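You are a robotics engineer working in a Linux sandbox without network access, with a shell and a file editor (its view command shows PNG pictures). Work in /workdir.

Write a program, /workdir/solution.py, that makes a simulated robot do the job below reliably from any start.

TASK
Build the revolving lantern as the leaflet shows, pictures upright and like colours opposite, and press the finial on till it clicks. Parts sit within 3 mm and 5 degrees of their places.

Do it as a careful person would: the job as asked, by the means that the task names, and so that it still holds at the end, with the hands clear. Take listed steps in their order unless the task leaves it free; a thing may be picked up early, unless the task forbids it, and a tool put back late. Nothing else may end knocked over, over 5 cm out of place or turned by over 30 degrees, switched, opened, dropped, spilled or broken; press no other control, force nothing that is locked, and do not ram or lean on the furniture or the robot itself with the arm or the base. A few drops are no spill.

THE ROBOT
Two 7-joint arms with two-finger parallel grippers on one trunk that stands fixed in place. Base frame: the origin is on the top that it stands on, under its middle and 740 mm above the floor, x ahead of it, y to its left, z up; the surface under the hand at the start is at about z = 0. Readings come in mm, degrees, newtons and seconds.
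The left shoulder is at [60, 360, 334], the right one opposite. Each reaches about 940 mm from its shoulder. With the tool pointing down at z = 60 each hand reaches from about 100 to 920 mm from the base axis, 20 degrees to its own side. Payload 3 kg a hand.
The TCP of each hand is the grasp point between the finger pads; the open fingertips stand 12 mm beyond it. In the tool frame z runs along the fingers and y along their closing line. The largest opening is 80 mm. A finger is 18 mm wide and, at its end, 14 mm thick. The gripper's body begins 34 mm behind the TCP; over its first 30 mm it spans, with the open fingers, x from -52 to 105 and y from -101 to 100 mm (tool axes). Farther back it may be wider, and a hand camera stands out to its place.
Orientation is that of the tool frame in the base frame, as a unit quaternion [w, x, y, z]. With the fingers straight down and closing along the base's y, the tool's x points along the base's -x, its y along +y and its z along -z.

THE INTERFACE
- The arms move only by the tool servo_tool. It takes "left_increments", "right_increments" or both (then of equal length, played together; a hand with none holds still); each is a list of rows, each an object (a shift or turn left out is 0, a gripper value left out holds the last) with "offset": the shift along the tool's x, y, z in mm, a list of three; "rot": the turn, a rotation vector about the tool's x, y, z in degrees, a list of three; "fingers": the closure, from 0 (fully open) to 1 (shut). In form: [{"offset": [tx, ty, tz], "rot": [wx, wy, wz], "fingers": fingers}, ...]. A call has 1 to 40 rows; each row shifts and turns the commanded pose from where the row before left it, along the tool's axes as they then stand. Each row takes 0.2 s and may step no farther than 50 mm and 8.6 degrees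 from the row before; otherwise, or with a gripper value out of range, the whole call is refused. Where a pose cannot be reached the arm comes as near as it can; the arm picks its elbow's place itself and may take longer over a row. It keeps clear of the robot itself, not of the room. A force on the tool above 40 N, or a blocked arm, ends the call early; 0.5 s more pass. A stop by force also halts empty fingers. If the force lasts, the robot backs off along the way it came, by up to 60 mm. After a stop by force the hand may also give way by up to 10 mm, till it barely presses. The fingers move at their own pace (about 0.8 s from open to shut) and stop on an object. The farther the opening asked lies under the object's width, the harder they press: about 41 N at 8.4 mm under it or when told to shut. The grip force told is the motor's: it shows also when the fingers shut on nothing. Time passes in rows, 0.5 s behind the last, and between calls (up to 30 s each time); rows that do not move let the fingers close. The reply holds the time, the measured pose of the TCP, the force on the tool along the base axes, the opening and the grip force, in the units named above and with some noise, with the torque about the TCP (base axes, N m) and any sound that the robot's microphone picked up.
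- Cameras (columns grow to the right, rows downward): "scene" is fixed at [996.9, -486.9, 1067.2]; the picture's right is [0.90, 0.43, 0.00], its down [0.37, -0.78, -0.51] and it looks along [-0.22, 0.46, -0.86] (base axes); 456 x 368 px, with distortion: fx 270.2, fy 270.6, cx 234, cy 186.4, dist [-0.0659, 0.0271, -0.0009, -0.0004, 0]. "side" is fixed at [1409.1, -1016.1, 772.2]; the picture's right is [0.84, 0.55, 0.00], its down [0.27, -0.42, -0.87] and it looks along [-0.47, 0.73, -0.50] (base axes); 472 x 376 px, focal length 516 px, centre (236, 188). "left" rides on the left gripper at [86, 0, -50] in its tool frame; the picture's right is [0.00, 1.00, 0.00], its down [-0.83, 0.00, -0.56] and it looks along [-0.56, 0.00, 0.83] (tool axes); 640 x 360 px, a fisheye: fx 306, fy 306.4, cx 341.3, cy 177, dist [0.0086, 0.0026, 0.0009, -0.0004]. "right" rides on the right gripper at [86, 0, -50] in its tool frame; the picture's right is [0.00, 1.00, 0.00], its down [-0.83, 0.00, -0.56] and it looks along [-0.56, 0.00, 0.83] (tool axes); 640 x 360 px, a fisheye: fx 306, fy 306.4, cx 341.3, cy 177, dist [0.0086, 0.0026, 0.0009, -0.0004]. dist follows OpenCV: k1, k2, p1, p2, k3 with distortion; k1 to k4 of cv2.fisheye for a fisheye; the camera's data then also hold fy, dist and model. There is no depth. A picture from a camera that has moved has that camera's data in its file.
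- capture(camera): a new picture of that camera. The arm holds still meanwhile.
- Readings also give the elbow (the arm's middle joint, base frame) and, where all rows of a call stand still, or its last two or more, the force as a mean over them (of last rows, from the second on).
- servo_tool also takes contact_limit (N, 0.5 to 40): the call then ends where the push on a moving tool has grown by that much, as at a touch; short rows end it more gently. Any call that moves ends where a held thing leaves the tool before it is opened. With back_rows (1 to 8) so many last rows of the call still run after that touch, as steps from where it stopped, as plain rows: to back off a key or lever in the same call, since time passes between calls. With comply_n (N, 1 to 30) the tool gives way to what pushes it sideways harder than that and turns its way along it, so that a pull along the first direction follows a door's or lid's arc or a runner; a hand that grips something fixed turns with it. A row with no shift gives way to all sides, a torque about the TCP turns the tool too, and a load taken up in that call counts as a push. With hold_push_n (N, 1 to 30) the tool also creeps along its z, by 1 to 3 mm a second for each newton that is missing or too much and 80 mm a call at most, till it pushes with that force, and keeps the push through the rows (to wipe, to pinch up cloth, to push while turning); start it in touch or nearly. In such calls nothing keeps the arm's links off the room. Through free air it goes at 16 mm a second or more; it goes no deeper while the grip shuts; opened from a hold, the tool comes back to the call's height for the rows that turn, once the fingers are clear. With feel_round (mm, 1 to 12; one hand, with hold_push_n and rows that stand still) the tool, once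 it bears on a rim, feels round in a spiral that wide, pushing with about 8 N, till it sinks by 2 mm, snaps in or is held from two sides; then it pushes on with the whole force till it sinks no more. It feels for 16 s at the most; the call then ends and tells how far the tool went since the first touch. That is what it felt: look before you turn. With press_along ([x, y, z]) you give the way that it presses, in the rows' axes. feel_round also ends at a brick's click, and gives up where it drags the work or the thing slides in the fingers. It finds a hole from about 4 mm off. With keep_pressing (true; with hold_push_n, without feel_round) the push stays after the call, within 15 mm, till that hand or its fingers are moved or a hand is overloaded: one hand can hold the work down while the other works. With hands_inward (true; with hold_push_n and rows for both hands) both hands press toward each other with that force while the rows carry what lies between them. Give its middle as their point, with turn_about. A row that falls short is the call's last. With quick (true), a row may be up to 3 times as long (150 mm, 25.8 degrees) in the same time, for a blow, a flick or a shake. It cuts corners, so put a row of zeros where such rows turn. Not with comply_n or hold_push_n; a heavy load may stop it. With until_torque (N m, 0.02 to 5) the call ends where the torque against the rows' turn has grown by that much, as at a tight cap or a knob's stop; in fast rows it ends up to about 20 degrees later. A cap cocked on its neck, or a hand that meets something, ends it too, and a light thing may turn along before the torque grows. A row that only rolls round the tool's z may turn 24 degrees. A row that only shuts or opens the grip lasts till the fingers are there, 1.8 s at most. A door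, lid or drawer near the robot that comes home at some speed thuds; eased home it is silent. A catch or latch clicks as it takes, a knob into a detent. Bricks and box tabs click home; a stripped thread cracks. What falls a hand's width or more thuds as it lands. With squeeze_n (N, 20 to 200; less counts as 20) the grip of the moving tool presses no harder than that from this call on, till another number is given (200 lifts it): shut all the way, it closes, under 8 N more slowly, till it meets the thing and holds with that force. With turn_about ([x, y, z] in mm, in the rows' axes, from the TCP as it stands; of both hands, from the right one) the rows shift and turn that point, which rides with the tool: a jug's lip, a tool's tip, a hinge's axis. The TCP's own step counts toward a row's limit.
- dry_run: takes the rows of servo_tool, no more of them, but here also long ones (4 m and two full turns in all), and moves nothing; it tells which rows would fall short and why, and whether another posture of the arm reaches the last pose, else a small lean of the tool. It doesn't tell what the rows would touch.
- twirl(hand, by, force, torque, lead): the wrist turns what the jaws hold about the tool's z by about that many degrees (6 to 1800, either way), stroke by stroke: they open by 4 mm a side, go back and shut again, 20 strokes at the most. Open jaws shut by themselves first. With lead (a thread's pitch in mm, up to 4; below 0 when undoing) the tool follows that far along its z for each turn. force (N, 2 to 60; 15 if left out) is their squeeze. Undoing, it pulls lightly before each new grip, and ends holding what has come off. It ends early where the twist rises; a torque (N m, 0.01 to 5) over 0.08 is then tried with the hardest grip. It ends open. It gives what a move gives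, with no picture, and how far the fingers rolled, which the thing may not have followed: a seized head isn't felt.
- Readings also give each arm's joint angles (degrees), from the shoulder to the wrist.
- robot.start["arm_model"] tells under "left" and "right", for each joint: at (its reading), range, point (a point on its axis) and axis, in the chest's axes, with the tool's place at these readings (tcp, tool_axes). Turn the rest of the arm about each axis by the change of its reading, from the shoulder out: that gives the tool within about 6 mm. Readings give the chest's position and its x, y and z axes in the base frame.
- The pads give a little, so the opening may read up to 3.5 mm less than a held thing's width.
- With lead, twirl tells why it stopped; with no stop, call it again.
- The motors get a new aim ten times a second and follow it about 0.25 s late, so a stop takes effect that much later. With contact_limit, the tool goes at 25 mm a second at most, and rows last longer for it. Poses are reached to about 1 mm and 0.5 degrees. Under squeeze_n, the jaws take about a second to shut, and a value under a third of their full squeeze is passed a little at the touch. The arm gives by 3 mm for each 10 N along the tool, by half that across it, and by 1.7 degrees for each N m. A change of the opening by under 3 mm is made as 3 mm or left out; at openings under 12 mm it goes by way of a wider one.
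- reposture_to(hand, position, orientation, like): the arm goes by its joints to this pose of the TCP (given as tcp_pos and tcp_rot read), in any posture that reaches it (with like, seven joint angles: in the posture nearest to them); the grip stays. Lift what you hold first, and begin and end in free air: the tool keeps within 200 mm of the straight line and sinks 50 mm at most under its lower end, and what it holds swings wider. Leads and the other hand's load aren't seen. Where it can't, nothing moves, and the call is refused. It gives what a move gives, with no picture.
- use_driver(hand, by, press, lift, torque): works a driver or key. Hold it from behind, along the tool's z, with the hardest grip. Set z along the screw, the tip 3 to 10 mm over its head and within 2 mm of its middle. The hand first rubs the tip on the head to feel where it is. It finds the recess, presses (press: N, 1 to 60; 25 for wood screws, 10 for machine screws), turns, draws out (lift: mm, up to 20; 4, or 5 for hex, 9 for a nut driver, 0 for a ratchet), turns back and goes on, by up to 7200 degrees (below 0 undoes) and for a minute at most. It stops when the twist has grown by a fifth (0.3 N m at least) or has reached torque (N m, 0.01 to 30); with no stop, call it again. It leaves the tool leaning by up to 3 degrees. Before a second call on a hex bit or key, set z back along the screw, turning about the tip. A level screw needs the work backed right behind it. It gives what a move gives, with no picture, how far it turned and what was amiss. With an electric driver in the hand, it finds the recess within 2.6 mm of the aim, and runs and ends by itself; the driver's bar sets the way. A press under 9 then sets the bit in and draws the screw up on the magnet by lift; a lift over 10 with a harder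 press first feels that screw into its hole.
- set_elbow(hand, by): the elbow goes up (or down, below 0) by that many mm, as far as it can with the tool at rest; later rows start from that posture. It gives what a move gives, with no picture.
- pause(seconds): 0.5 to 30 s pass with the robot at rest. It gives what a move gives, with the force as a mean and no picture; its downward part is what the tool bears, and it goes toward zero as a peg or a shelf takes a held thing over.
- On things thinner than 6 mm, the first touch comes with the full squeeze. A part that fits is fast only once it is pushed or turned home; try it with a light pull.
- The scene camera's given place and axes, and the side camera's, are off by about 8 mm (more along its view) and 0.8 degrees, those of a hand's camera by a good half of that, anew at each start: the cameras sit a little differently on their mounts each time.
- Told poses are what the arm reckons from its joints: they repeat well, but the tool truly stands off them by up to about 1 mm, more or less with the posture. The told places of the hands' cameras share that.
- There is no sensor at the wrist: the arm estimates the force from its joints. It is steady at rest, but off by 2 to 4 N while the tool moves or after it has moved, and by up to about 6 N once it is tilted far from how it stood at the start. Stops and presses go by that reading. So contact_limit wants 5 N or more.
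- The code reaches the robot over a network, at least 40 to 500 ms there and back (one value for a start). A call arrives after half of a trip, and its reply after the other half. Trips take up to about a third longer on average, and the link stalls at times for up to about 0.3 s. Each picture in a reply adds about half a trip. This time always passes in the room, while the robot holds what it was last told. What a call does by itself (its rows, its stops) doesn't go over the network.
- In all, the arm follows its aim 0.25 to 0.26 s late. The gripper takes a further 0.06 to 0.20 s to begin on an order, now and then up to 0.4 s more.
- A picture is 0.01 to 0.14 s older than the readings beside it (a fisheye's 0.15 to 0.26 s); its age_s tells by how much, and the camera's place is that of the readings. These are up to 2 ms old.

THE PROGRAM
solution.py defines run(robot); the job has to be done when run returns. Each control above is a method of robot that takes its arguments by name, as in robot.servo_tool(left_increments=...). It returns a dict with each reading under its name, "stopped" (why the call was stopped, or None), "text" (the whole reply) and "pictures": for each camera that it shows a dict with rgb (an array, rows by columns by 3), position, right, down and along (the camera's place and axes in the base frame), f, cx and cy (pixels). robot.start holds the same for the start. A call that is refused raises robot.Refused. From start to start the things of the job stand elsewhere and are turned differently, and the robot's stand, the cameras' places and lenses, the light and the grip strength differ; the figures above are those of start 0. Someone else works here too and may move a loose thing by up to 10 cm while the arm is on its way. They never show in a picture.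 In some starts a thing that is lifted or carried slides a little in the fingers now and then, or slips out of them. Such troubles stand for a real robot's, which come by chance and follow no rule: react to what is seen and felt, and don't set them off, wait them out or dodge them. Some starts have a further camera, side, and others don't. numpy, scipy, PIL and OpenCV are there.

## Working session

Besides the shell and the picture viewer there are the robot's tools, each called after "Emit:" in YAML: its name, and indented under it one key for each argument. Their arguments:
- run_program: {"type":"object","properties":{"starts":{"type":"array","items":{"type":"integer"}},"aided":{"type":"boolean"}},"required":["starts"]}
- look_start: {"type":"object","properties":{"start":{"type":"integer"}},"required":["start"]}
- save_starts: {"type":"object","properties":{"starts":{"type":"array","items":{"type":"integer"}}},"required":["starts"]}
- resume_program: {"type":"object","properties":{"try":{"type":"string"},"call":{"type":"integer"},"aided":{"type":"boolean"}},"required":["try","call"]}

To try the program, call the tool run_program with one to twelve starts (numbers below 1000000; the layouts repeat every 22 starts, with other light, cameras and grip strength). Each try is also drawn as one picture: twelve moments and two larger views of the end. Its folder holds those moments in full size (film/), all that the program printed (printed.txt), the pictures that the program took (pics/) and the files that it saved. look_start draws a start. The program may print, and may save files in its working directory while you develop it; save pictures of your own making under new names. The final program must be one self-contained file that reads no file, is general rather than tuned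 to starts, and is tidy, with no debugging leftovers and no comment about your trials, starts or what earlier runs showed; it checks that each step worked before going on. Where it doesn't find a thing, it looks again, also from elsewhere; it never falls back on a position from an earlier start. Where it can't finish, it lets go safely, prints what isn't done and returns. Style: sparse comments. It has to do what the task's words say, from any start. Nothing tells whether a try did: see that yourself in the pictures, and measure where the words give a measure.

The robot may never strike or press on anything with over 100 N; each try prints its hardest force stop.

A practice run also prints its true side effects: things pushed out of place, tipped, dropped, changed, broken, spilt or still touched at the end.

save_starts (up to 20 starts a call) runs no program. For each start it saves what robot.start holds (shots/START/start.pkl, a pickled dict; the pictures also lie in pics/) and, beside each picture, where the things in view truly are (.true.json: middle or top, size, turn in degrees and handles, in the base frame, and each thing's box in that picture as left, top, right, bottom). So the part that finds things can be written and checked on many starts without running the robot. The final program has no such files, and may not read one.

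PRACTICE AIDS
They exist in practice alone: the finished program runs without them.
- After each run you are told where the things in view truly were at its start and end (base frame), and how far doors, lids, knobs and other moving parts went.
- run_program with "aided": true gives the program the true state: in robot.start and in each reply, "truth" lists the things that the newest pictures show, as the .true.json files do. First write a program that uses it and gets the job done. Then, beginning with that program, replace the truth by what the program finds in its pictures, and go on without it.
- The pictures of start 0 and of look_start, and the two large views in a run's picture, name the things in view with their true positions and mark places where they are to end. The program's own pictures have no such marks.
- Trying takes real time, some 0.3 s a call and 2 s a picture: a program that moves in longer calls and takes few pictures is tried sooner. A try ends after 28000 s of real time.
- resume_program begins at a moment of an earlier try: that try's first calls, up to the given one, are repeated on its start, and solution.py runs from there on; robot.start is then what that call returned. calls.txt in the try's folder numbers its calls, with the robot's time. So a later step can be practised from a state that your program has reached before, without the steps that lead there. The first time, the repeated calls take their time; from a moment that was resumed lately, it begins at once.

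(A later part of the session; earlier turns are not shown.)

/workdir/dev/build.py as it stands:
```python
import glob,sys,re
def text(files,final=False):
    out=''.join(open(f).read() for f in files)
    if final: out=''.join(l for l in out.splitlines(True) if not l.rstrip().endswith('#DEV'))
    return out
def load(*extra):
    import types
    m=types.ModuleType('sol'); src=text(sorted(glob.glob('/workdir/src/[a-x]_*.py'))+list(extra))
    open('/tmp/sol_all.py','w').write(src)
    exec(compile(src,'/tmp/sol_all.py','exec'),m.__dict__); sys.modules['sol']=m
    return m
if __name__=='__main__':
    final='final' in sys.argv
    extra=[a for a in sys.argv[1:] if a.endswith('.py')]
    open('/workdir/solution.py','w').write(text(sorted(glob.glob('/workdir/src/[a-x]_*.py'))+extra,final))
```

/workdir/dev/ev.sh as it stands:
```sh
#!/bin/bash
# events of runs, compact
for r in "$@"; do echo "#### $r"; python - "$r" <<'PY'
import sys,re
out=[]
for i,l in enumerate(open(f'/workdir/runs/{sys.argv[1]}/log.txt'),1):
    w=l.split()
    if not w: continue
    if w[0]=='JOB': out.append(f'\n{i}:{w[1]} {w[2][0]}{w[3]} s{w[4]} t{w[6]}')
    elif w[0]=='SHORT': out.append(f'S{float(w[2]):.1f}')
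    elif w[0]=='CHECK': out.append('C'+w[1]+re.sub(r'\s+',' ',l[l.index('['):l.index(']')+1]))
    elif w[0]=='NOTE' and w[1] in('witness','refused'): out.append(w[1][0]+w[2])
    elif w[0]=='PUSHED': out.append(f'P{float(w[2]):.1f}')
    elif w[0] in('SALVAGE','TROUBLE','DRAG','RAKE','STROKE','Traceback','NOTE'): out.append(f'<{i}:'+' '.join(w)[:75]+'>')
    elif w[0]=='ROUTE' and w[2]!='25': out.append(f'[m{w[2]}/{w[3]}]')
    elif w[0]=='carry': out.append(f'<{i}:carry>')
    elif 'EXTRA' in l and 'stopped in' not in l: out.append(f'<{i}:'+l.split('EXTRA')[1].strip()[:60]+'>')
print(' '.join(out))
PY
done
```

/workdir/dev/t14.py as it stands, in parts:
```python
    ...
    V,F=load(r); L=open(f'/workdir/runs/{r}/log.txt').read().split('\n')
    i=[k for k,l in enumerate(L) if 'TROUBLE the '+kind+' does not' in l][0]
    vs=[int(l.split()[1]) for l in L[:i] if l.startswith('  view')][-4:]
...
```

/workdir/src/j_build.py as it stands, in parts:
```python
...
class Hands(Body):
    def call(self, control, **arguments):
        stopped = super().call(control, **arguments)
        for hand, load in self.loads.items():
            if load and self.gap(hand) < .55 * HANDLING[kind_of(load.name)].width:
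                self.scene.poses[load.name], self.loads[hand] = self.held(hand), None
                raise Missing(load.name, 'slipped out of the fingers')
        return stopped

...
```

```bash
cd /workdir; cat src/k_builder.py src/l_run.py
```

```text
# ---------------------------------------------------------------- choosing what to do

Reach = namedtuple('Reach', 'scores grips starts')
Plan = namedtuple('Plan', 'score grasp seat start hope')
GOOD = .1
STAND_PLAY = 41.


def merit(plans):
    return np.prod([plan.score + .01 * plan.hope for plan in plans])


def outlook(kind):
    """Upright grips on the middle are best; a camera that leans over the fingers sees less of what they hold."""
    lean, aside = HANDLING[kind].grips[:, 0, 2:].T
    sight = np.exp(-(lean / np.where(lean > 0, .6, 1.1))**2 - (aside / 50)**2)
    return .3 + .7 * sight / sight.max()


def slides(balls, shift, others, room):
    """Whether balls can be moved by shift while they keep that much room, or as much as they have now."""
    path = balls + np.linspace(0, 1, int(np.linalg.norm(shift) / 8) + 2)[:, None, None] * np.r_[shift, 0]
    gaps = clearances(others, path, 20).min(1)
    return gaps.min() > min(room, gaps[0] - .5)


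class Planner(Hands):
    def __init__(self, robot):
        super().__init__(robot)
        self.homes, self.unlucky = {}, []

    def parts(self, kind):
        return sorted(name for name in self.scene.poses if kind_of(name) == kind)

    def waiting(self, kind):
        return [name for name in self.parts(kind) if self.scene.carriers.get(name) != 'base']

    def finished(self, shift=0.):
        """The scene as it will be when only the finial is left, with the base shifted by so much."""
        scene = self.scene.copy()
        scene.move('base', moved(scene.poses['base'], shift))
        for kind, h in list(HANDLING.items())[:-1]:
            scene.poses.update(zip(self.parts(kind), level(scene.poses[h.support]) @ np.array(h.seats)))
        return scene

    def reach(self, hand, kind, poses, ways, solids, grips=None):
        """For a part at each pose and each grip: the score, the grip turned as is best, and the joints to start in."""
        h = HANDLING[kind]
        turned = turns(h.turns) @ h.grips[:, None] if grips is None else grips.reshape(len(grips), -1, 4, 4)
        tools = np.asarray(poses)[:, None, None] @ turned
        shape = tools.shape[:3]
        ways = [np.broadcast_to(np.reshape(way, (-1, 1, 1, 3)), shape + (3,)).reshape(-1, 3) for way in ways]
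        scores, starts = rate(self.arms[hand], tools.reshape(-1, 4, 4), ways, h.opening, solids, self.joints(hand))
        for side, q in self.unlucky:
            scores *= 1 - .7 * (side == hand) * np.exp(-dot(starts - q, starts - q) / .3)
        at = (*np.indices(shape[:2]), scores.reshape(shape).argmax(2))
        return Reach(scores.reshape(shape)[at], turned[at[1:]], starts.reshape(shape + (7,))[at])

    def seatings(self, kind, scene):
        h = HANDLING[kind]
        seats = level(scene.poses[h.support]) @ np.array(h.seats)
        return [self.reach(hand, kind, seats, [(h.entry + 30) * UP], self.obstacles(scene=scene)) for hand in HANDS]

    def plans(self, name, poses, scene, seatings, but=()):
        """The best plan for a part from each of the poses to each of its seats."""
        kind = kind_of(name)
        picks = [self.reach(hand, kind, poses, [HOVER * UP], self.obstacles([name, *but], scene)) for hand in HANDS]
        scores = np.stack([pick.scores[:, None] * place.scores for pick, place in zip(picks, seatings)], 2)
        scores *= outlook(kind)

        def best(i, seat):
            a, k = np.unravel_index(scores[i, seat].argmax(), scores.shape[2:])
            grasp = Grasp(HANDS[a], name, picks[a].grips[i, k], picks[a].starts[i, k])
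            # It counts for a little if one end at least is within reach of a hand.
            hope = (max(r.scores[i].max() for r in picks) + .1) * (max(r.scores[seat].max() for r in seatings) + .1)
            return Plan(scores[i, seat, a, k], grasp, seat, seatings[a].starts[seat, k], hope)

        return [[best(i, seat) for seat in range(scores.shape[1])] for i in range(len(poses))]

    def prospects(self, name, poses, scene):
        plans = self.plans(name, poses, scene, self.seatings(kind_of(name), scene))
        return np.array([row[0].score for row in plans])

    def assign(self, kind, scene, seatings, but=()):
        """Shares the free seats out among the waiting parts of a kind, with like colours opposite."""
        h, names = HANDLING[kind], self.waiting(kind)
        seats = (scene.poses[h.support] @ np.array(h.seats))[:, :3, 3]
        taken = {name: np.linalg.norm(seats - scene.poses[name][:3, 3], axis=1).argmin()
                 for name in self.parts(kind) if name not in names}
        table = [self.plans(name, [scene.poses[name]], scene, seatings, but)[0] for name in names]
        orders = itertools.permutations(set(range(len(seats))) - set(taken.values()))
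        if kind == 'panel':
            orders = [order for order in orders if len({(seat + (name in self.scene.yellow)) % 2 for name, seat in
                                                        [*taken.items(), *zip(names, order)]}) == 1]
        return max(([row[seat] for row, seat in zip(table, order)] for order in orders), key=merit)

    def most_urgent(self, kind, plans):
        """The hardest of the good plans goes first, unless it gets easier once other parts are out of its way."""
        if max(plan.score for plan in plans) < GOOD:
            return max(plans, key=lambda plan: plan.score)
        alone = self.assign(kind, self.scene, self.seatings(kind, self.scene), self.waiting(kind))
        return min([(a.score**3 / plan.score**2, plan) for a, plan in zip(alone, plans) if plan.score >= GOOD],
                   key=lambda option: option[0])[1]

    def shifts(self, whole, kind):
        """What it would do for the parts of a kind to slide a stand or the base this way or that."""
        scene, movers = self.scene, [whole] + self.scene.riders(whole)
        T, seatings = scene.poses[whole], self.seatings(kind, scene)
        empty = [stand for stand in SEATS if not scene.riders(stand)]
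        balls = cover([s for name in movers for s in solids_of(name, scene.poses[name])])
        # A panel would slide along its slot.
        steps = grid([0], range(-80, 81, 8), [0]) if whole == 'panel stand' else grid(*[range(-72, 73, 18)] * 2, [0])
        for shift in steps @ T[:3, :3].T:
            if (np.linalg.norm((T - self.homes[whole])[:2, 3] + shift[:2]) < STAND_PLAY
                    and slides(balls, shift, scene.solids(movers + empty) + self.clutter, 4)):
                trial = scene.copy()
                trial.move(whole, moved(T, shift))
                plans = self.assign(kind, trial, self.seatings(kind, trial) if whole == 'base' else seatings)
                bump = 1 if slides(balls, shift, scene.solids(movers), 4) else .2
                yield merit(plans) * bump * np.exp(-np.linalg.norm(shift) / 100), whole, shift

    def handle(self, names, shift):
        """The best grasp on one of the parts by which to drag what they stand in, with its score."""
        scene, kind, best = self.scene, kind_of(names[0]), (0, None)
        h, whole = HANDLING[kind], scene.carriers[names[0]]
        movers = [whole] + scene.riders(whole)
        middle = np.mean([scene.poses[name][:3, 3] for name in movers], 0)
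        for hand, name, counter in itertools.product(HANDS, names, (1, 0) if kind == 'post' else (0,)):
            at, ways = [scene.poses[name]], [HOVER * UP, shift, shift + HOVER * UP]
            # A post is best turned as far as its hole allows, against the way that the whole would swing.
            swing = np.clip(np.cross(at[0][:3, 3] - middle, unit(shift))[2], -12, 12) * (kind == 'post')
            every = (pose(yaw=-swing * counter) @ turns(h.turns)[:, None] @ h.grips).reshape(-1, 4, 4)
            free = self.reach(hand, kind, at, ways[:1], self.obstacles([name]), every)
            pull = self.reach(hand, kind, at, ways, self.obstacles(movers), every)
            scores = np.minimum(free.scores, pull.scores)[0] * np.tile(outlook(kind), h.turns)
            scores /= 1 + (swing * (1 - counter) / 8)**2
            k = scores.argmax()
            if scores[k] > best[0]:
                best = scores[k], Grasp(hand, name, every[k], pull.starts[0, k])
        return best

    def holds_on_finial(self, poses, scene):
        """For each hand, the ways to take the lying finial from any side; held by its ends it may squirt out."""
        across = .15 + .85 * np.cos(np.radians(LYING_SIDES[:, 0]))**2
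        found = [self.reach(hand, 'finial', poses, [HOVER * UP], self.obstacles(['finial'], scene), LYING_GRIPS)
                 for hand in HANDS]
        return [(reach, reach.scores * across) for reach in found]

    def finial_in_reach(self, poses, scene):
        return np.max([scores.max(1) for _, scores in self.holds_on_finial(poses, scene)], 0)

    def strokes(self, name, worth):
        """Pushes that take a part to a better place: what each is worth, where the post starts, and its way."""
        T, others, found = self.scene.poses[name], self.scene.solids([name]) + self.clutter, []
        balls = cover(solids_of(name, T))
        middle = apply(T, middle_of(kind_of(name)))
        for heading in range(0, 360, 15):
            along = pose(yaw=heading)[:3, 0]
            back = ((middle - balls[:, :3]) @ along + balls[:, 3]).max() + 13
            start = pose(*(middle - back * along)[:2], 2.5, heading)
            post = cover(solids_of('post', start))
            for length in (20, 35, 55, 80, 110):
                shift, way = length * along, (length + 5) * along
                if not (middle[0] + shift[0] < max(middle[0], 880) and clearances(others, post).min() > 4
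                        and slides(balls, shift, others, 8) and slides(post, way, others, 4)):
                    break
                found.append((moved(T, shift), np.exp(-length / 100), start, way))
        if not found:
            raise Failed(f'the {name} is hemmed in')
        ends, shortness, starts, ways = (np.array(x) for x in zip(*found))
        values = worth(ends)
        return values * (values > GOOD) * shortness, starts, ways

    def sweeps(self, hand, strokes):
        values, starts, ways = strokes
        reach = self.reach(hand, 'post', starts, [HOVER * UP, ways, ways + HOVER * UP], self.obstacles())
        return reach._replace(scores=reach.scores * values[:, None])


# ---------------------------------------------------------------- building

class Builder(Planner):
    def pull(self, grasp, shift):
        hand, whole = grasp.hand, self.scene.carriers[grasp.name]
        self.grasp(grasp)
        before = self.tool(hand)
        self.nudge(hand, shift, 20, contact_limit=10)
        self.scene.move(whole, moved(self.scene.poses[whole], (self.tool(hand) - before)[:3, 3] * [1, 1, 0]))
        self.fingers(hand, HANDLING[kind_of(grasp.name)].opening)
        self.nudge(hand, HOVER * UP, 60)
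        self.locate(hand, grasp.name)

    def drag(self, kind, plans):
        """Slides a stand or the base a little, by a part in it, so that more parts of the kind can be built in."""
        options = [option for whole in (kind + ' stand', 'base') for option in self.shifts(whole, kind)]
        for value, whole, shift in sorted(options, key=lambda option: -option[0]):
            if value < 2 * merit(plans):
                break
            names = [name for name in self.scene.riders(whole) if kind_of(name) == ('post' if whole == 'base' else kind)]
            score, grasp = self.handle(names, shift) if names else (0, None)
            if score > GOOD:
                log('DRAG', whole, grasp.name, grasp.hand, shift.round(), round(value, 3), round(merit(plans), 3), round(score, 2))  #DEV
                if whole == 'base' and self.bring_out_finial(shift):
                    return True
                self.pull(grasp, shift)
                if whole == 'base':
                    # A second grip sets the post square again.
                    self.pull(self.handle([grasp.name], 0 * UP)[1] or grasp, 0 * UP)
                return True
        return False

    def rake(self, name, worth):
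        """Pushes a low part that the hands cannot get at, with a post, to a place of more worth."""
        posts = [post for post in self.parts('post') if len(self.waiting('panel')) == 4]
        strokes, options = self.strokes(name, worth), [(0, None, None)]
        for hand in HANDS:
            sweeps = self.sweeps(hand, strokes).scores.max(0)
            for post in posts:
                pick = self.reach(hand, 'post', [self.scene.poses[post]], [HOVER * UP], self.obstacles([post]))
                scores = sweeps * pick.scores[0] * outlook('post')
                k = scores.argmax()
                options.append((scores[k], k, Grasp(hand, post, pick.grips[0, k], pick.starts[0, k])))
        score, k, grasp = max(options, key=lambda option: option[0])
        log('RAKE', name, score, grasp and grasp[:2], k)  #DEV
        if score < .01:
            return False
        hand = grasp.hand
        self.pick(grasp)
        for _ in range(4):
            sweeps = self.sweeps(hand, strokes)
            i = sweeps.scores[:, k].argmax()
            if not sweeps.scores[i, k]:
                break
            start = strokes[1][i] @ sweeps.grips[i, k]
            log('STROKE', strokes[0][i], sweeps.scores[i, k], strokes[1][i][:3, 3], strokes[2][i])  #DEV
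            self.approach(hand, sweeps.starts[i, k])
            self.glide(hand, start, 25, contact_limit=6)
            self.nudge(hand, strokes[2][i], 15, contact_limit=8)
            self.nudge(hand, -3 * unit(strokes[2][i]), 15)
            self.nudge(hand, HOVER * UP, 60)
            self.scene.move(name, moved(self.scene.poses[name], strokes[2][i] - 5 * unit(strokes[2][i])))
            self.seek(name, hand)
            if worth([self.scene.poses[name]])[0] > GOOD:
                break
            strokes = self.strokes(name, worth)
        self.put_back(hand)
        return True

    def regrip(self, hand):
        """Takes the spindle deeper, down to the palm, while the other hand holds it by its collar."""
        other, load, arm = OTHER[hand], self.loads[hand], self.arms[hand]
        tilt = np.degrees(np.arcsin(load.in_hand[0, 2]))
        self.fingers(other, 36)
        self.travel(hand, self.posture(hand, MEETING, -90, tilt, 0))
        self.travel(other, self.posture(other, MEETING - 140 * UP, 90, 95, 180))
        self.measure_load(hand, [self.look(hand, past_load=False)])
        T = self.held(hand) @ pose(yaw=-yaw_of(self.held(hand)) - 90 * arm.side)
        self.glide(other, T @ tool_pose((0, 0, 17), 0, 95, 180), 25, contact_limit=8)
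        self.fingers(other, 0)
        log('NOTE helper', self.gap(other), self.force(other), self.force(hand))  #DEV
        if 11 < self.gap(other) < 17:
            self.fingers(hand, 20)
            self.glide(hand, T @ tool_pose((0, 0, 56), 0), 25, contact_limit=8)
            self.nudge(hand, -18 * T[:3, 2], 5, contact_limit=5)
            self.fingers(hand, 0)
            log('NOTE deep', (inv(T) @ self.tool(hand))[:3, 3], self.force(other), self.force(hand))  #DEV
            self.loads[hand] = load._replace(in_hand=inv(self.tool(hand)) @ T)
        self.fingers(other, 36)
        self.nudge(other, -80 * UP, 60)
        self.park(other)
        seat, grip = level(self.scene.poses['light']) @ HANDLING['spindle'].seats[0], inv(self.loads[hand].in_hand)
        reach = self.reach(hand, 'spindle', [seat], [42 * UP], self.obstacles(), turns(ROUND) @ grip)
        log('NOTE onward', reach.scores.max().round(2))  #DEV
        if not reach.scores.any():
            raise Failed('the light is out of reach')
        return reach.starts[0, reach.scores.argmax()]

    def carry_finial(self, finished):
        """Lays the finial down where and how it can be taken for the last step."""
        T = self.scene.poses['finial']
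        taken = self.scene.solids(['finial']) + self.clutter + solids_of('frame', self.homes['frame'])
        spots = grid(range(550, 851, 30), range(-450, 451, 30), [10], [0])
        spots = spots[clearances(taken, spots) > 48]
        poses = np.array([pose(x, y) @ turn @ FINIAL_REST for x, y, _, _ in spots for turn in turns(ROUND)])
        values = self.prospects('finial', poses, finished).reshape(len(spots), ROUND)
        values = np.prod([np.roll(values, k, 1) for k in (-1, 0, 1)], 0).ravel()**(1 / 3)
        # Failing that, it goes where the other hand can take it over.
        shared = [self.reach(hand, 'finial', poses, [HOVER * UP], self.obstacles(['finial'], finished),
                             np.array([lying_grip(0, 0), lying_grip(180, 0)])).scores.max(1) for hand in HANDS]
        values = np.maximum(values, .3 * np.min(shared, 0) + .002)
        options = [(0, None, None, None)]
        for hand, (pick, scores) in zip(HANDS, self.holds_on_finial([T], self.scene)):
            ks = np.argsort(-scores[0])[:min(16, (scores > 0).sum())]
            if len(ks):
                put = self.reach(hand, 'finial', poses, [HOVER * UP], self.obstacles(['finial']), LYING_GRIPS[ks])
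                total = values[:, None] * put.scores * scores[0, ks]**2
                i, j = np.unravel_index(total.argmax(), total.shape)
                grasp = Grasp(hand, 'finial', LYING_GRIPS[ks[j]], pick.starts[0, ks[j]])
                options.append((total[i, j], grasp, poses[i], put.starts[i, j]))
                log('   carry option', hand, LYING_SIDES[ks[j]], scores[0, ks[j]], put.scores[i, j], values[i], poses[i][:2, 3], yaw_of(poses[i] @ inv(FINIAL_REST)))  #DEV
        score, grasp, spot, start = max(options, key=lambda option: option[0])
        if not score:
            return False
        self.pick(grasp)
        self.travel(grasp.hand, start)
        self.set_down(grasp.hand, spot)
        self.locate(grasp.hand, 'finial')
        return True

    def bring_out_finial(self, shift=0.):
        """Fetches the finial early if it would be hard to get at once the lantern stands."""
        def now_and_later():
            return [self.finial_in_reach([self.scene.poses['finial']], scene)[0]
                    for scene in (self.scene, self.finished(shift))]

        if max(now_and_later()) < 2.5 * GOOD:
            self.rake('finial', lambda poses: self.finial_in_reach(poses, self.scene) / 2.5)
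        now, later = now_and_later()
        log('FINIAL', round(now, 2), round(later, 2))  #DEV
        return later < min(.6, .75 * now) and self.carry_finial(self.finished(shift))

    def salvage(self, name):
        """Puts a part that has toppled back into its stand, or else into the lantern; tells whether it did."""
        kind, T, solids, options = kind_of(name), self.scene.poses[name], self.obstacles([name]), [(0,) * 6]
        if kind not in RESCUE or abs(lean_of(T) - 100 * (kind == 'finial')) < 40:
            return False
        h, poses = HANDLING[kind], [T, upended(kind, T)] if kind == 'post' else [T]
        holds = turns(h.turns) @ RESCUE[kind][:, None]
        for hand, (support, seat) in itertools.product(HANDS, self.vacancies(name)):
            pick = self.reach(hand, kind, poses, [HOVER * UP], solids, holds)
            put = self.reach(hand, kind, [level(self.scene.poses[support]) @ seat], [(h.entry + 30) * UP], solids, holds)
            scores = pick.scores * put.scores * {'light': 0, 'base': .5}.get(support, 1)
            i, k = np.unravel_index(scores.argmax(), scores.shape)
            grasp = Grasp(hand, name, pick.grips[i, k], pick.starts[i, k])
            options.append((scores[i, k], poses[i], grasp, put.starts[0, k], support, seat))
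        score, T, grasp, start, support, seat = max(options, key=lambda option: option[0])
        log('SALVAGE', name, round(score, 2), grasp and grasp.hand, support, grasp and round(lean_of(grasp.grip)))  #DEV
        if score:
            self.scene.poses[name] = T
            self.pick(grasp)
            self.travel(grasp.hand, start)
            self.insert(grasp.hand, support, seat)
        return score > 0

    def make_room(self, kind, plans):
        if kind in ('post', 'panel'):
            return self.drag(kind, plans)
        if kind == 'finial':
            return self.carry_finial(self.scene)
        return kind in LOOSE and self.rake(kind, lambda poses: self.prospects(kind, poses, self.scene))

    def add(self, kind):
        """Builds in one part of that kind, after making room if need be."""
        for tries_left in (4, 3, 2, 1, 0):
            self.scene.straighten()
            if any(map(self.salvage, self.waiting(kind))):
                return
            plans = self.assign(kind, self.scene, self.seatings(kind, self.scene))
            log('PLANS', [(p.grasp.name, p.grasp.hand[0], p.seat, round(float(p.score), 2)) for p in plans])  #DEV
            if min(p.score for p in plans) > (GOOD if kind == 'light' else 2.5 * GOOD) or not tries_left or not self.make_room(kind, plans):
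                break
        plan = self.most_urgent(kind, plans)
        hand, h = plan.grasp.hand, HANDLING[kind]
        if not plan.score:
            raise Failed(f'the {kind} is out of reach')
        log('JOB', plan.grasp.name, hand, plan.seat, round(plan.score, 2), 'tilt', round(np.degrees(np.arcsin(-inv(plan.grasp.grip)[0, 2]))))  #DEV
        self.pick(plan.grasp)
        self.travel(hand, self.regrip(hand) if kind == 'spindle' else plan.start)
        self.insert(hand, h.support, h.seats[plan.seat])

    def recover(self, trouble):
        """Frees the hands, and looks for what went missing."""
        low = min(HANDS, key=lambda hand: self.tool(hand)[2, 3])
        if not self.loads[low]:
            self.fingers(low, min(self.gap(low) + 12, 80))
        self.nudge(low, np.clip(260 - self.tool(low)[2, 3], 0, 50) * UP, 40)
        if isinstance(trouble, Missing):
            self.seek(trouble.name, low)
            self.homes[trouble.name] = self.scene.poses[trouble.name]
        for hand in HANDS:
            if self.loads[hand]:
                self.put_back(hand)

    def persist(self, action, *arguments):
        trouble, self.unlucky = None, []
        for _ in range(6):
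            try:
                if trouble:
                    self.recover(trouble)
                if action == self.add and not self.waiting(*arguments):
                    return
                return action(*arguments)
            except Lost:
                raise
            except Failed as failure:
                log('TROUBLE', failure)  #DEV
                trouble = failure
                self.unlucky += self.aims.items()
        raise trouble

    def begin(self):
        views = self.get_bearings()
        self.homes = dict(self.scene.poses)
        self.scene.yellow = set(sorted(self.parts('panel'), key=lambda panel: self.scene.yellowness(panel, views))[2:])

    def build(self):
        for kind in HANDLING:
            if kind != 'finial' and self.waiting(kind):
                self.persist(self.bring_out_finial)
            while self.waiting(kind):
                self.persist(self.add, kind)
                checkpoint(self, f'{kind}{len(self.waiting(kind))}')  #DEV

    def withdraw(self):
        """Sets down what the hands still hold, and takes them out of the way."""
        for hand in HANDS:
            for action in (self.put_back, self.lower, self.park):
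                try:
                    if self.loads[hand] or action == self.park:
                        action(hand)
                except Failed as failure:
                    print(failure)

    def lower(self, hand):
        self.nudge(hand, -self.tool(hand)[2, 3] * UP, 25, contact_limit=6)
        self.release(hand, self.held(hand))


def run(robot):
    builder = Builder(robot)
    try:
        builder.begin()
        builder.build()
        print('The lantern is built.')
    except Failed as failure:
        left = [kind for kind in HANDLING if builder.waiting(kind) or not builder.parts(kind)]
        print(f'Not finished, since {failure}. Not built in: {", ".join(left)}.')
    finally:
        builder.withdraw()
```

```bash
cd /workdir; cat dev/ev2.sh; cat dev/x3.py; cat dev/hooks.py; cat dev/x11.py; ls runs | tail -80 | tr '\n' ' '; echo; grep -c "slipped out" runs/0[3-6]*/printed.txt | grep -v ":0" | tr '\n' ' '
```

```text
#!/bin/bash
# only the unusual events
for r in "$@"; do echo "#### $r $(grep -c "'heard': 'snap'" /workdir/runs/$r/log.txt) snap $(grep RSS /workdir/runs/$r/log.txt)"; /workdir/dev/ev.sh $r | sed -E 's/<[0-9]+:NOTE (posture|helper|deep|onward|press)[^>]*> ?//g; s/\[m[0-9]+\/[0-9]+\] ?//g' | python -c "
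import sys,re
for l in list(sys.stdin)[1:]:
    m=re.search(r'C([0-9.]+)\[(.*?)\]',l)
    odd=not m or float(m[1])<.55 or max(abs(float(x)) for x in m[2].split())>1.5 or len(re.findall(r' [SP]-?[0-9]',l))>1 or re.search('TROUBLE|slid|SALV|RAKE|DRAG|carry|heard.: .[^s]| r[0-9] ',l[12:].replace(' r0 s',' ').replace(' r1 s',' ').replace(' r2 s',' ').replace(' r3 s',' ')) or ' w' not in l
    if odd and l.strip(): print(re.sub(r'(<\d+:(?:DRAG|RAKE|STROKE) [^>]{0,34})[^>]*>',r'\1>',l.rstrip()))
"; done
_begin, _run = Builder.begin, run
def begin(self):
    if 'BLOB' in globals(): restore(self, BLOB)
    else:
        _begin(self); checkpoint(self, 'survey')
        log('SCENE', {n: (T[:3, 3].round(1).tolist(), round(yaw_of(T), 1)) for n, T in self.scene.poses.items()}, self.scene.yellow)
Builder.begin = begin
def run(robot):
    try: _run(robot)
    except Exception:
        log(traceback.format_exc()); print('EXC', traceback.format_exc()[-300:])
    dump()


import pickle, time, traceback, base64, zlib
np.set_printoptions(precision=2, suppress=True, linewidth=200)
VIEWS, FITS, NCALL, LAST = [], [], [0], [0]
def log(*a): print(*a, file=open('log.txt', 'a'))
def v6(T): return np.r_[T[:3, 3], rotvec(T[:3, :3])]
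_call = Body.call
KNOWN = set()
def call(self, control, **kw):
    r = _call(self, control, **kw); NCALL[0] += 1; LAST[0] = NCALL[0]
    h = kw.get('hand') or ('left' if 'left_increments' in kw else 'right' if 'right_increments' in kw else getattr(self, 'lasthand', 'right'))
    self.lasthand = h
    o = {k: v for k, v in kw.items() if k not in ('hand', 'position', 'orientation', 'like', 'left_increments', 'right_increments', 'seconds')}
    extra = {k: v for k, v in self.state.items() if not k.startswith(('left_', 'right_', 'chest')) and 'joints allow' not in k and not k.startswith('stopped') and k not in ('time_s', 'text', 'stopped', 'pictures', 'truth', 'stops so far')}
    log(f"  [{NCALL[0]} {self.state['time_s']}] {control[:5]} {h[0]} {o or ''} p{self.tool(h)[:3,3]} F{self.force(h)} M{np.array(self.state[h+'_moment'])} g{self.gap(h)} {(r or '')[:75]} {('EXTRA ' + str(extra)) if extra else ''}")
    if 'like' in kw and np.abs(np.array(kw['like']) - self.state[h + '_joint angles']).max() > 6: log('NOTE posture', (np.array(kw['like']) - self.state[h + '_joint angles']).round())
    print(NCALL[0], self.state['text'], file=open('text.txt', 'a'))
    return r
Body.call = call
_look = Body.look
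def look(self, hand, *a, **k):
    v = _look(self, hand, *a, **k); NCALL[0] += 1; v.index = len(VIEWS); VIEWS.append(v)
    for i in range(12, len(VIEWS) - 8):
        if not isinstance(VIEWS[i], dict): VIEWS[i] = slim(VIEWS[i])
    log(f'  view {v.index} {hand}'); return v
Body.look = look
_fit = fit
def fit(views, shape, T, spread, others, pivot=None, *a, **k):
    kind = ([n for n, s in [*SHAPES.items(), *LOOKS.items()] if s is shape] + ['lantern'])[0]
    X, share = _fit(views, shape, T, spread, others, pivot, *a, **k)
    if len(views) < 10 and all(hasattr(v, 'index') for v in views) and (kind != 'leaflet'):
        P = T if pivot is None else pivot
        FITS.append(zlib.compress(pickle.dumps(([v.index for v in views], kind, T, X, share, [tuple(s) for s in others], spread, pivot, [tuple(s) for s in shape])), 1))
        log(f'  fit {len(FITS)-1} {kind} v{[v.index for v in views]} share {share:.2f} d{v6(inv(P) @ X @ inv(T) @ P)} at {X[:3,3]} yaw {yaw_of(X):.1f} lean {lean_of(X):.1f}')
    return X, share
def checkpoint(self, tag):
    d = {k: v for k, v in self.__dict__.items() if k not in ('robot', 'state', 'arms', 'scene')}
    d['loads'] = {h: l and tuple(l) for h, l in self.loads.items()}; d['clutter'] = [tuple(c) for c in self.clutter]
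    pickle.dump((d, self.scene.__dict__, LAST[0]), open(f'cp_{tag}.pkl', 'wb')); log(f'== {tag} call {LAST[0]} t {self.state["time_s"]}')
def restore(self, blob):
    d, sc, NCALL[0] = pickle.loads(zlib.decompress(base64.b64decode(blob)))
    self.__dict__.update(d); self.scene.__dict__.update(sc); self.loads = {h: l and Load(*l) for h, l in d['loads'].items()}
    self.clutter = [Solid(*c) for c in self.clutter]
    if 'yellow' in d: self.scene.yellow = d['yellow']
def slim(v):
    d = dict({k: x for k, x in v.__dict__.items() if k not in ('maps', 'image', 'fingers')}, fingers=[tuple(s) for s in v.fingers], grey=np.median((v.rgb / (v.image + 1e-6)).reshape(-1, 3)[::7], 0))
    d['rgb'] = cv2.imencode('.png', d['rgb'])[1].tobytes(); return d
def dump():
    vs = [v if isinstance(v, dict) else slim(v) for v in VIEWS]
    import resource; log('RSS', resource.getrusage(0).ru_maxrss // 1000, 'cpu', round(time.process_time()))
    fs = FITS
    pickle.dump((vs, fs), open('fits.pkl', 'wb'))
def lay(b, name=None):
    """dev: topples a panel on a free spot"""
    b.scene.straighten()
    name = name or b.waiting('panel')[1]
    solids = b.obstacles()[:-2]
    spots = grid(range(520, 781, 10), range(-300, 400, 10), [10], [0])
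    c = clearances(solids, spots, 200); spot = spots[c.argmax()]; print('spot', spot, c.max())
    best = (0,)
    for hand in HANDS:
        pick = b.reach(hand, 'panel', [b.scene.poses[name]], [HOVER * UP], b.obstacles([name]))
        poses = np.array([pose(*spot[:2], 2, yaw) @ pose(0, 55) for yaw in range(0, 360, 30)])
        put = b.reach(hand, 'panel', poses, [HOVER * UP], b.obstacles([name]))
        s = put.scores * pick.scores * outlook('panel'); i, k = np.unravel_index(s.argmax(), s.shape)
        if s[i, k] > best[0]: best = (s[i, k], hand, Grasp(hand, name, pick.grips[0, k], pick.starts[0, k]), put.starts[i, k], poses[i])
    _, hand, grasp, start, T = best
    b.pick(grasp); b.travel(hand, start)
    H = b.held(hand); T = facing(T, H, 2); sgn = np.sign(T[:3, 1] @ (spot[:3] - T[:3, 3]))
    b.glide(hand, T @ pose(z=2, roll=-14 * sgn) @ inv(b.loads[hand].in_hand), 40)
    b.loads[hand] = None; b.fingers(hand, 30); b.nudge(hand, 70 * UP, 60)
    b.scene.note(name, pose(*spot[:2], 2)); b.seek(name, hand)
    print('laid', b.scene.poses[name].round(2), [(t['centre'], t.get('tilt')) for t in b.state.get('truth') or [] if 'panel' in t['name']])
    return name
def run(robot):
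    b = Builder(robot)
    try:
        b.begin()
        name = lay(b); checkpoint(b, 'laid')
        for squeeze in (20, 200):
            T = b.scene.poses[name]; c = apply(T, middle_of('panel'))
            best = (0,)
            for sx, sz in grid((-1, 1), (-1, 1)):
                corner = apply(T, (48 * sx, 0, 54.5 + 54.5 * sz)); out = unit(T[:3, 0] * sx + T[:3, 2] * sz)
                for spin in (0, 180):
                    tool = tool_pose(np.r_[(corner - 8 * out)[:2], 13], np.degrees(np.arctan2(out[1], out[0])), 0, spin)
                    for hand in HANDS:
                        s, q = rate(b.arms[hand], tool[None], [HOVER * UP], 56, b.obstacles([name]), b.joints(hand))
                        if s[0] > best[0]: best = (s[0], hand, tool, q[0])
            _, hand, tool, q = best
            b.fingers(hand, 56); b.approach(hand, q); b.look(hand)
            b.glide(hand, moved(tool, 8 * UP), 40); b.glide(hand, moved(tool, -4 * UP), 10, contact_limit=5)
            print('down', b.tool(hand)[:3, 3], b.force(hand)); b.nudge(hand, .7 * UP, 10)
            b.fingers(hand, 0, squeeze_n=squeeze); print('gap', b.gap(hand)); b.look(hand); print('gap', b.gap(hand))
            b.nudge(hand, 30 * UP, 20); print('gap', b.gap(hand)); b.look(hand); b.call('pause', seconds=8); print('gap', b.gap(hand))
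            b.nudge(hand, -29 * UP, 20); b.fingers(hand, 56); b.nudge(hand, 60 * UP, 60); b.locate(hand, name)
    except Exception: print(traceback.format_exc()[-600:])
    finally: dump()
044_start42 045_start42 046_start42 047_start36 047_start41 047_start42 047_start45 047_start52 047_start55 048_start46 048_start53 048_start56 048_start59 048_start61 048_start64 048_start67 048_start77 049_start59 050_start46 051_start46 052_start46 053_start46 054_start46 055_start46 056_start1 056_start11 056_start15 056_start9 057_start12 057_start17 057_start2 057_start20 057_start4 057_start6 058_start12 058_start20 058_start4 058_start6 059_start75 059_start81 059_start86 059_start89 059_start90 059_start91 059_start92 059_start93 059_start94 059_start99 060_start103 060_start114 060_start115 060_start116 060_start117 060_start118 060_start119 060_start121 061_start13 061_start18 061_start2 061_start3 061_start7 061_start9 062_start120 062_start122 062_start123 062_start124 062_start126 062_start127 062_start128 062_start129 063_start130 063_start131 063_start132 063_start133 063_start134 063_start135 063_start136 063_start137 064_start2 065_start2 
runs/053_start46/printed.txt:2 
```

View /workdir/start0/pics/000_scene.png

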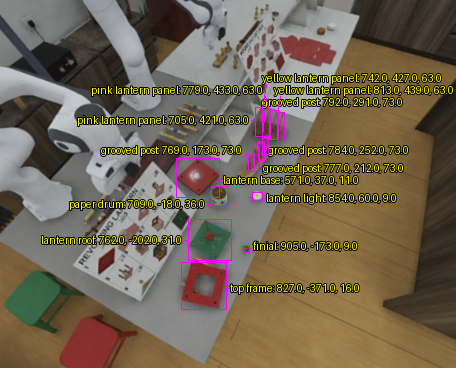

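```bash
cd /workdir; for d in runs/0[3-6]*; do f=$d/log.txt; [ -f $f ] || continue; grep -q "^SCENE" $f || continue; n=$(grep -c "TROUBLE.*slipped out" $f); if [ $n -gt 0 ]; then echo "$(basename $d): $(grep 'TROUBLE.*slipped out' $f | sed 's/TROUBLE the //; s/ slipped out of the fingers//' | tr '\n' ',') => $(grep -h -E 'built|Not finished|EXC' $d/printed.txt | head -1 | cut -c1-110)"; fi; done; ls runs | grep -c .; for d in runs/0[3-6]*; do f=$d/log.txt; [ -f $f ] && grep -q "^SCENE" $f && echo $d; done | wc -l
```

```text
047_start55: finial, => Not finished, since the finial is not where it was. Not built in: finial.
048_start59: finial, => Not finished, since the spindle is nowhere to be seen. Not built in: spindle, drum, post, panel, frame, roof, 
048_start67: panel, => Not finished, since the panel is nowhere to be seen. Not built in: panel, frame, roof, finial.
048_start77: post, => Not finished, since the post is nowhere to be seen. Not built in: post, panel, frame, roof, finial.
059_start86: roof, => The lantern is built.
060_start117: light, => Not finished, since the drum is nowhere to be seen. Not built in: drum, post, panel, frame, roof, finial.
062_start122: roof, => The lantern is built.
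063_start131: panel, => Not finished, since the panel is nowhere to be seen. Not built in: panel, frame, roof, finial.
063_start134: panel, => Not finished, since the panel is out of reach. Not built in: panel, frame, roof, finial.
063_start135: post,finial, => The lantern is built.
063_start136: panel, => Not finished, since the panel is nowhere to be seen. Not built in: panel, frame, roof, finial.
063_start137: post, => The lantern is built.
166
52
```

```bash
cd /workdir/dev; cat t72.py; cat res.py; cat x9.py; cat mk.sh; wc -l mock.py
```

```text
import build,sys
build.load('/workdir/dev/hooks.py')
from load import *
import sol,time,glob
from meas import sheet
LOG=[]; sol.log=lambda *a: LOG.append(a); sol.fit=sol._fit
def state(r,tag):
    d,sc,n=pickle.load(open(f'/workdir/runs/{r}/cp_{tag}.pkl','rb')); s=Scene(); s.__dict__.update(sc); s.yellow=d.get('yellow') or s.yellow; return s,[Solid(*c) for c in d['clutter']]
def panel_cases():
    for r in sorted(glob.glob('/workdir/runs/056_*')):
        r=r.split('/')[-1]; V,F=load(r); y={'panel#0','panel#2'}
        for d in pickle.load(open(f'/workdir/runs/{r}/drops.pkl','rb')):
            if kind_of(d['name'])!='panel': continue
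            sc=Scene(); sc.poses=dict(d['poses']); sc.carriers=dict(d['carriers']); sc.yellow=y
            for n in list(sc.poses):
                if n.endswith('x'): sc.poses[n.replace('#x','').replace('#','#9')]=sc.poses.pop(n)
            yield r,d['name'],sc,[Solid(*x) for x in d['clutter']],[V[i] for i in d['views']],d['last'],[t['centre'] for t in d['truth']]
    for r,tag,name,vs,last,tr,stand in (('063_start131','post0','panel#3',range(110,117),(737,150,200),(723,68,44),(798.74,394.07,85.2)),('063_start134','panel2','panel#2',range(103,110),(670,-41,170),(630,102,5),(805.75,335.9,120.9)),
          ('063_start136','panel3','panel#3',range(88,95),(742,330,70),(749,298,68),None),('064_start2','laid','panel#1',range(13,20),(520,-140,2),(518,-146,2),None)):
        sc,cl=state(*(('063_start134','survey') if tag=='laid' else (r,tag))); V,F=load(r); sc.carriers.pop(name); sc.poses.pop(name)
        if stand: sc.move('panel stand',pose(*stand[:2],0,stand[2]))
        yield r,name,sc,cl,[V[i] for i in vs],np.array(last,float),[tr]
def overlay(v,T,S):
    im=np.ascontiguousarray(v.rgb[:,:,::-1]); im=cv2.resize(im,None,fx=2,fy=2)
    c=apply(T,[(-48,0,0),(48,0,0),(48,0,109),(-48,0,109),(-48,0,0)])
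    for k,(a,b) in enumerate(zip(c,c[1:])): cv2.polylines(im,[np.rint(v.project(np.linspace(a,b,9))*2+.5).astype(np.int32)],False,(255,0,0) if k==2 else (0,255,0),1,cv2.LINE_AA)
    m=np.rint(v.project(c[:4].mean(0))*2).astype(int); x,y=np.clip(m-130,0,[1020,460])
    return cv2.resize(np.ascontiguousarray(im[y:y+260,x:x+260][::-1,::-1]),(200,200),interpolation=cv2.INTER_AREA)
if __name__=='__main__':
    ims=[]
    for i,(r,name,sc,cl,views,last,tr) in enumerate(panel_cases()):
        t=time.time(); sc.poses[name]=pose(*last); others=sc.solids([name])
        maps=Maps(views,others+cl,(max(last[0]-220,460),min(max(last[0],600)+220,960)),(last[1]-220,last[1]+220))
        ok=sc.find_panel(name,views,maps); T=sc.poses[name]; c=apply(T,middle_of('panel'))
        print(i,r,name,name in sc.yellow,ok,c.round(),'err %.1f'%min(np.linalg.norm(c-x) for x in tr),'normal z %.2f up %.2f'%(abs(T[2,1]),T[2,2]),'share %.2f'%sc.measure(name,views)[1],'%.0fs'%(time.time()-t),flush=True)
        print(LOG)
        LOG.clear(); P=apply(T,grid((-40,0,40),[0],(10,55,100)))
        for v in sorted(views,key=lambda v:-v.sees(P,others).mean()*abs(unit(c-v.eye)@T[:3,1])/np.linalg.norm(c-v.eye))[:2]:
            im=overlay(v,T,others); cv2.putText(im,str(i),(3,14),0,.5,(255,0,0),2); ims.append(im)
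    sheet(ims,W=1600)
# usage: res.py RUN TAG xfile [call]  -> solution.py that restores the checkpoint
import sys,pickle,zlib,base64,build,glob
run,tag,x=sys.argv[1:4]
d,sc,n=pickle.load(open(f'/workdir/runs/{run}/cp_{tag}.pkl','rb'))
if len(sys.argv)>4: n=int(sys.argv[4])
blob=base64.b64encode(zlib.compress(pickle.dumps((d,sc,n)))).decode()
open('/workdir/solution.py','w').write(build.text(sorted(glob.glob('/workdir/src/[a-x]_*.py'))+['/workdir/dev/hooks.py','/workdir/dev/'+x])+f'\nBLOB = {blob!r}\n')
print('try',run,'call',n)
DROPS=[]
WORD={'light':'light','spindle':'spindle','drum':'drum','post':'grooved','panel':'lantern panel','frame':'top frame','roof':'roof','finial':'finial'}
def drop(b,hand,goal,rnd):
    arm,load=b.arms[hand],b.loads[hand]
    balls=np.vstack([arm.hand_balls(b.gap(hand)),cover(solids_of(load.name,load.in_hand))])
    solids=b.obstacles()+b.bulk(OTHER[hand],b.joints(OTHER[hand]))
    legs=route(arm,b.joints(hand),goal,balls,solids,25) or route(arm,b.joints(hand),goal,balls,solids,8)
    L=np.array([np.abs(p-q).max() for p,q in zip(legs,legs[1:])]); at=rnd.uniform()*L.sum()
    for p,q,l in zip(legs,legs[1:],L):
        q=p+(q-p)*min(1,at/l)
        for x in np.linspace(p,q,int(np.abs(q-p).max())+2)[1:]: b.swing(hand,x)
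        at-=l
        if at<=0: break
    b.scene.poses[load.name],b.loads[hand]=b.held(hand),None
    b.fingers(hand,HANDLING[kind_of(load.name)].opening); b.call('pause',seconds=2)
def collect(b,name,hand):
    last=b.scene.poses[name][:3,3]; truth={}; cap=b.robot.capture
    def capture(**k):
        r=cap(**k)
        for t in r.get('truth') or []: truth[t['name'],tuple(np.round(np.array(t['centre'])/5))]=t
        return r
    class R:
        def __getattr__(s,k): return capture if k=='capture' else getattr(real,k)
    real=b.robot; b.robot=R()
    def remoteness(lookout):
        eye = apply(inv(b.arms[lookout[0]].frames(lookout[1])[0, 7] @ CAMERA), last)
        return np.linalg.norm(eye)**3 / eye[2]**2
    P=b.scene.poses.pop(name)
    b.nudge(hand, np.clip(260 - b.tool(hand)[2, 3], 0, 50) * UP, 40, gap=80)
    views=[b.look(hand)]
    for hand,q in sorted([(h, b.posture(h, *v)) for h in HANDS for v in SURVEY], key=remoteness)[:6]:
        b.approach(hand,q); views.append(b.look(hand))
    b.robot=real; kind=kind_of(name)
    known=[apply(T,middle_of(kind)) for n,T in b.scene.poses.items() if kind_of(n)==kind]
    ts=[t for t in truth.values() if WORD[kind] in t['name'] and all(np.linalg.norm(k-t['centre'])>12 for k in known) and not any(np.linalg.norm(np.array(t['centre'])-d['truth'][0]['centre'])<6 for d in DROPS if d['truth'])]
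    DROPS.append(dict(name=name,last=last,views=[v.index for v in views],truth=ts,poses=dict(b.scene.poses),carriers=dict(b.scene.carriers),clutter=[tuple(c) for c in b.clutter],all=list(truth.values())))
    pickle.dump(DROPS,open('drops.pkl','wb'))
    print(name,'from',last.round(),'->',[(t['centre'],t.get('tilt'),t.get('foot_top_z')) for t in ts])
    others=b.scene.solids()
    maps=Maps(views,others+b.clutter,(max(last[0]-200,480),min(last[0]+200,960)),(last[1]-200,last[1]+200))
    for s,T in maps.find_fallen(kind,30):
        if ts and np.linalg.norm(apply(T,middle_of(kind))-ts[0]['centre'])<15:
            b.scene.poses[name+'#x']=fit(views,LOOKS[kind],T,[4,4,4,5,5,5],others,T@pose(*middle_of(kind)))[0]; break
def run(robot):
    b=Builder(robot); rnd=np.random.default_rng(int(abs(robot.start['left_tcp_pos'][0])*10+abs(robot.start['right_tcp_pos'][1])*10))
    try:
        b.begin()
        mode=MODE
        for kind in mode[0]:
            while b.waiting(kind): b.persist(b.add,kind)
        for kind in mode[1]:
            try:
                ghosts={n:b.scene.poses.pop(n) for n in list(b.scene.poses) if n.endswith('x')}
                b.scene.straighten(); h=HANDLING[kind]; names=b.waiting(kind)
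                b.scene.poses.update({n:T for n,T in ghosts.items()})
                name=names[rnd.integers(len(names))]; sc=b.scene.copy()
                if h.support not in sc.poses or sc.carriers.get(h.support,'base')!='base' or (h.support!='base' and h.support not in sc.carriers):
                    sc.poses[h.support]=sc.poses['base']@pose(z={'light':18,'frame':128,'roof':132}[h.support])
                plan=max(b.plans(name,[sc.poses[name]],sc,b.seatings(kind,sc))[0],key=lambda p:p.score*rnd.uniform(.5,1))
                if not plan.score: print(name,'no plan'); continue
                b.pick(plan.grasp); hand=plan.grasp.hand
                drop(b,hand,b.posture(hand,MEETING,-90,0,0) if kind=='spindle' else plan.start,rnd); collect(b,name,hand)
            except Failed as e:
                print(kind,e)
                for hand in HANDS: b.loads[hand]=None; b.fingers(hand,80); b.nudge(hand,30*UP)
    except Exception: print(traceback.format_exc()[-600:])
    finally: dump()
#!/bin/bash
export OMP_NUM_THREADS=1 OPENBLAS_NUM_THREADS=1; cd /workdir/dev; a=(); b=(); i=0
for s in "$@"; do if (( i++ % 2 )); then b+=($s); else a+=($s); fi; done
python mock.py ${a[@]} > /tmp/a.txt 2>&1 & sleep 2; python mock.py ${b[@]} > /tmp/b.txt 2>&1; wait; cat /tmp/a.txt /tmp/b.txt | sort -n -s
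64 mock.py
```

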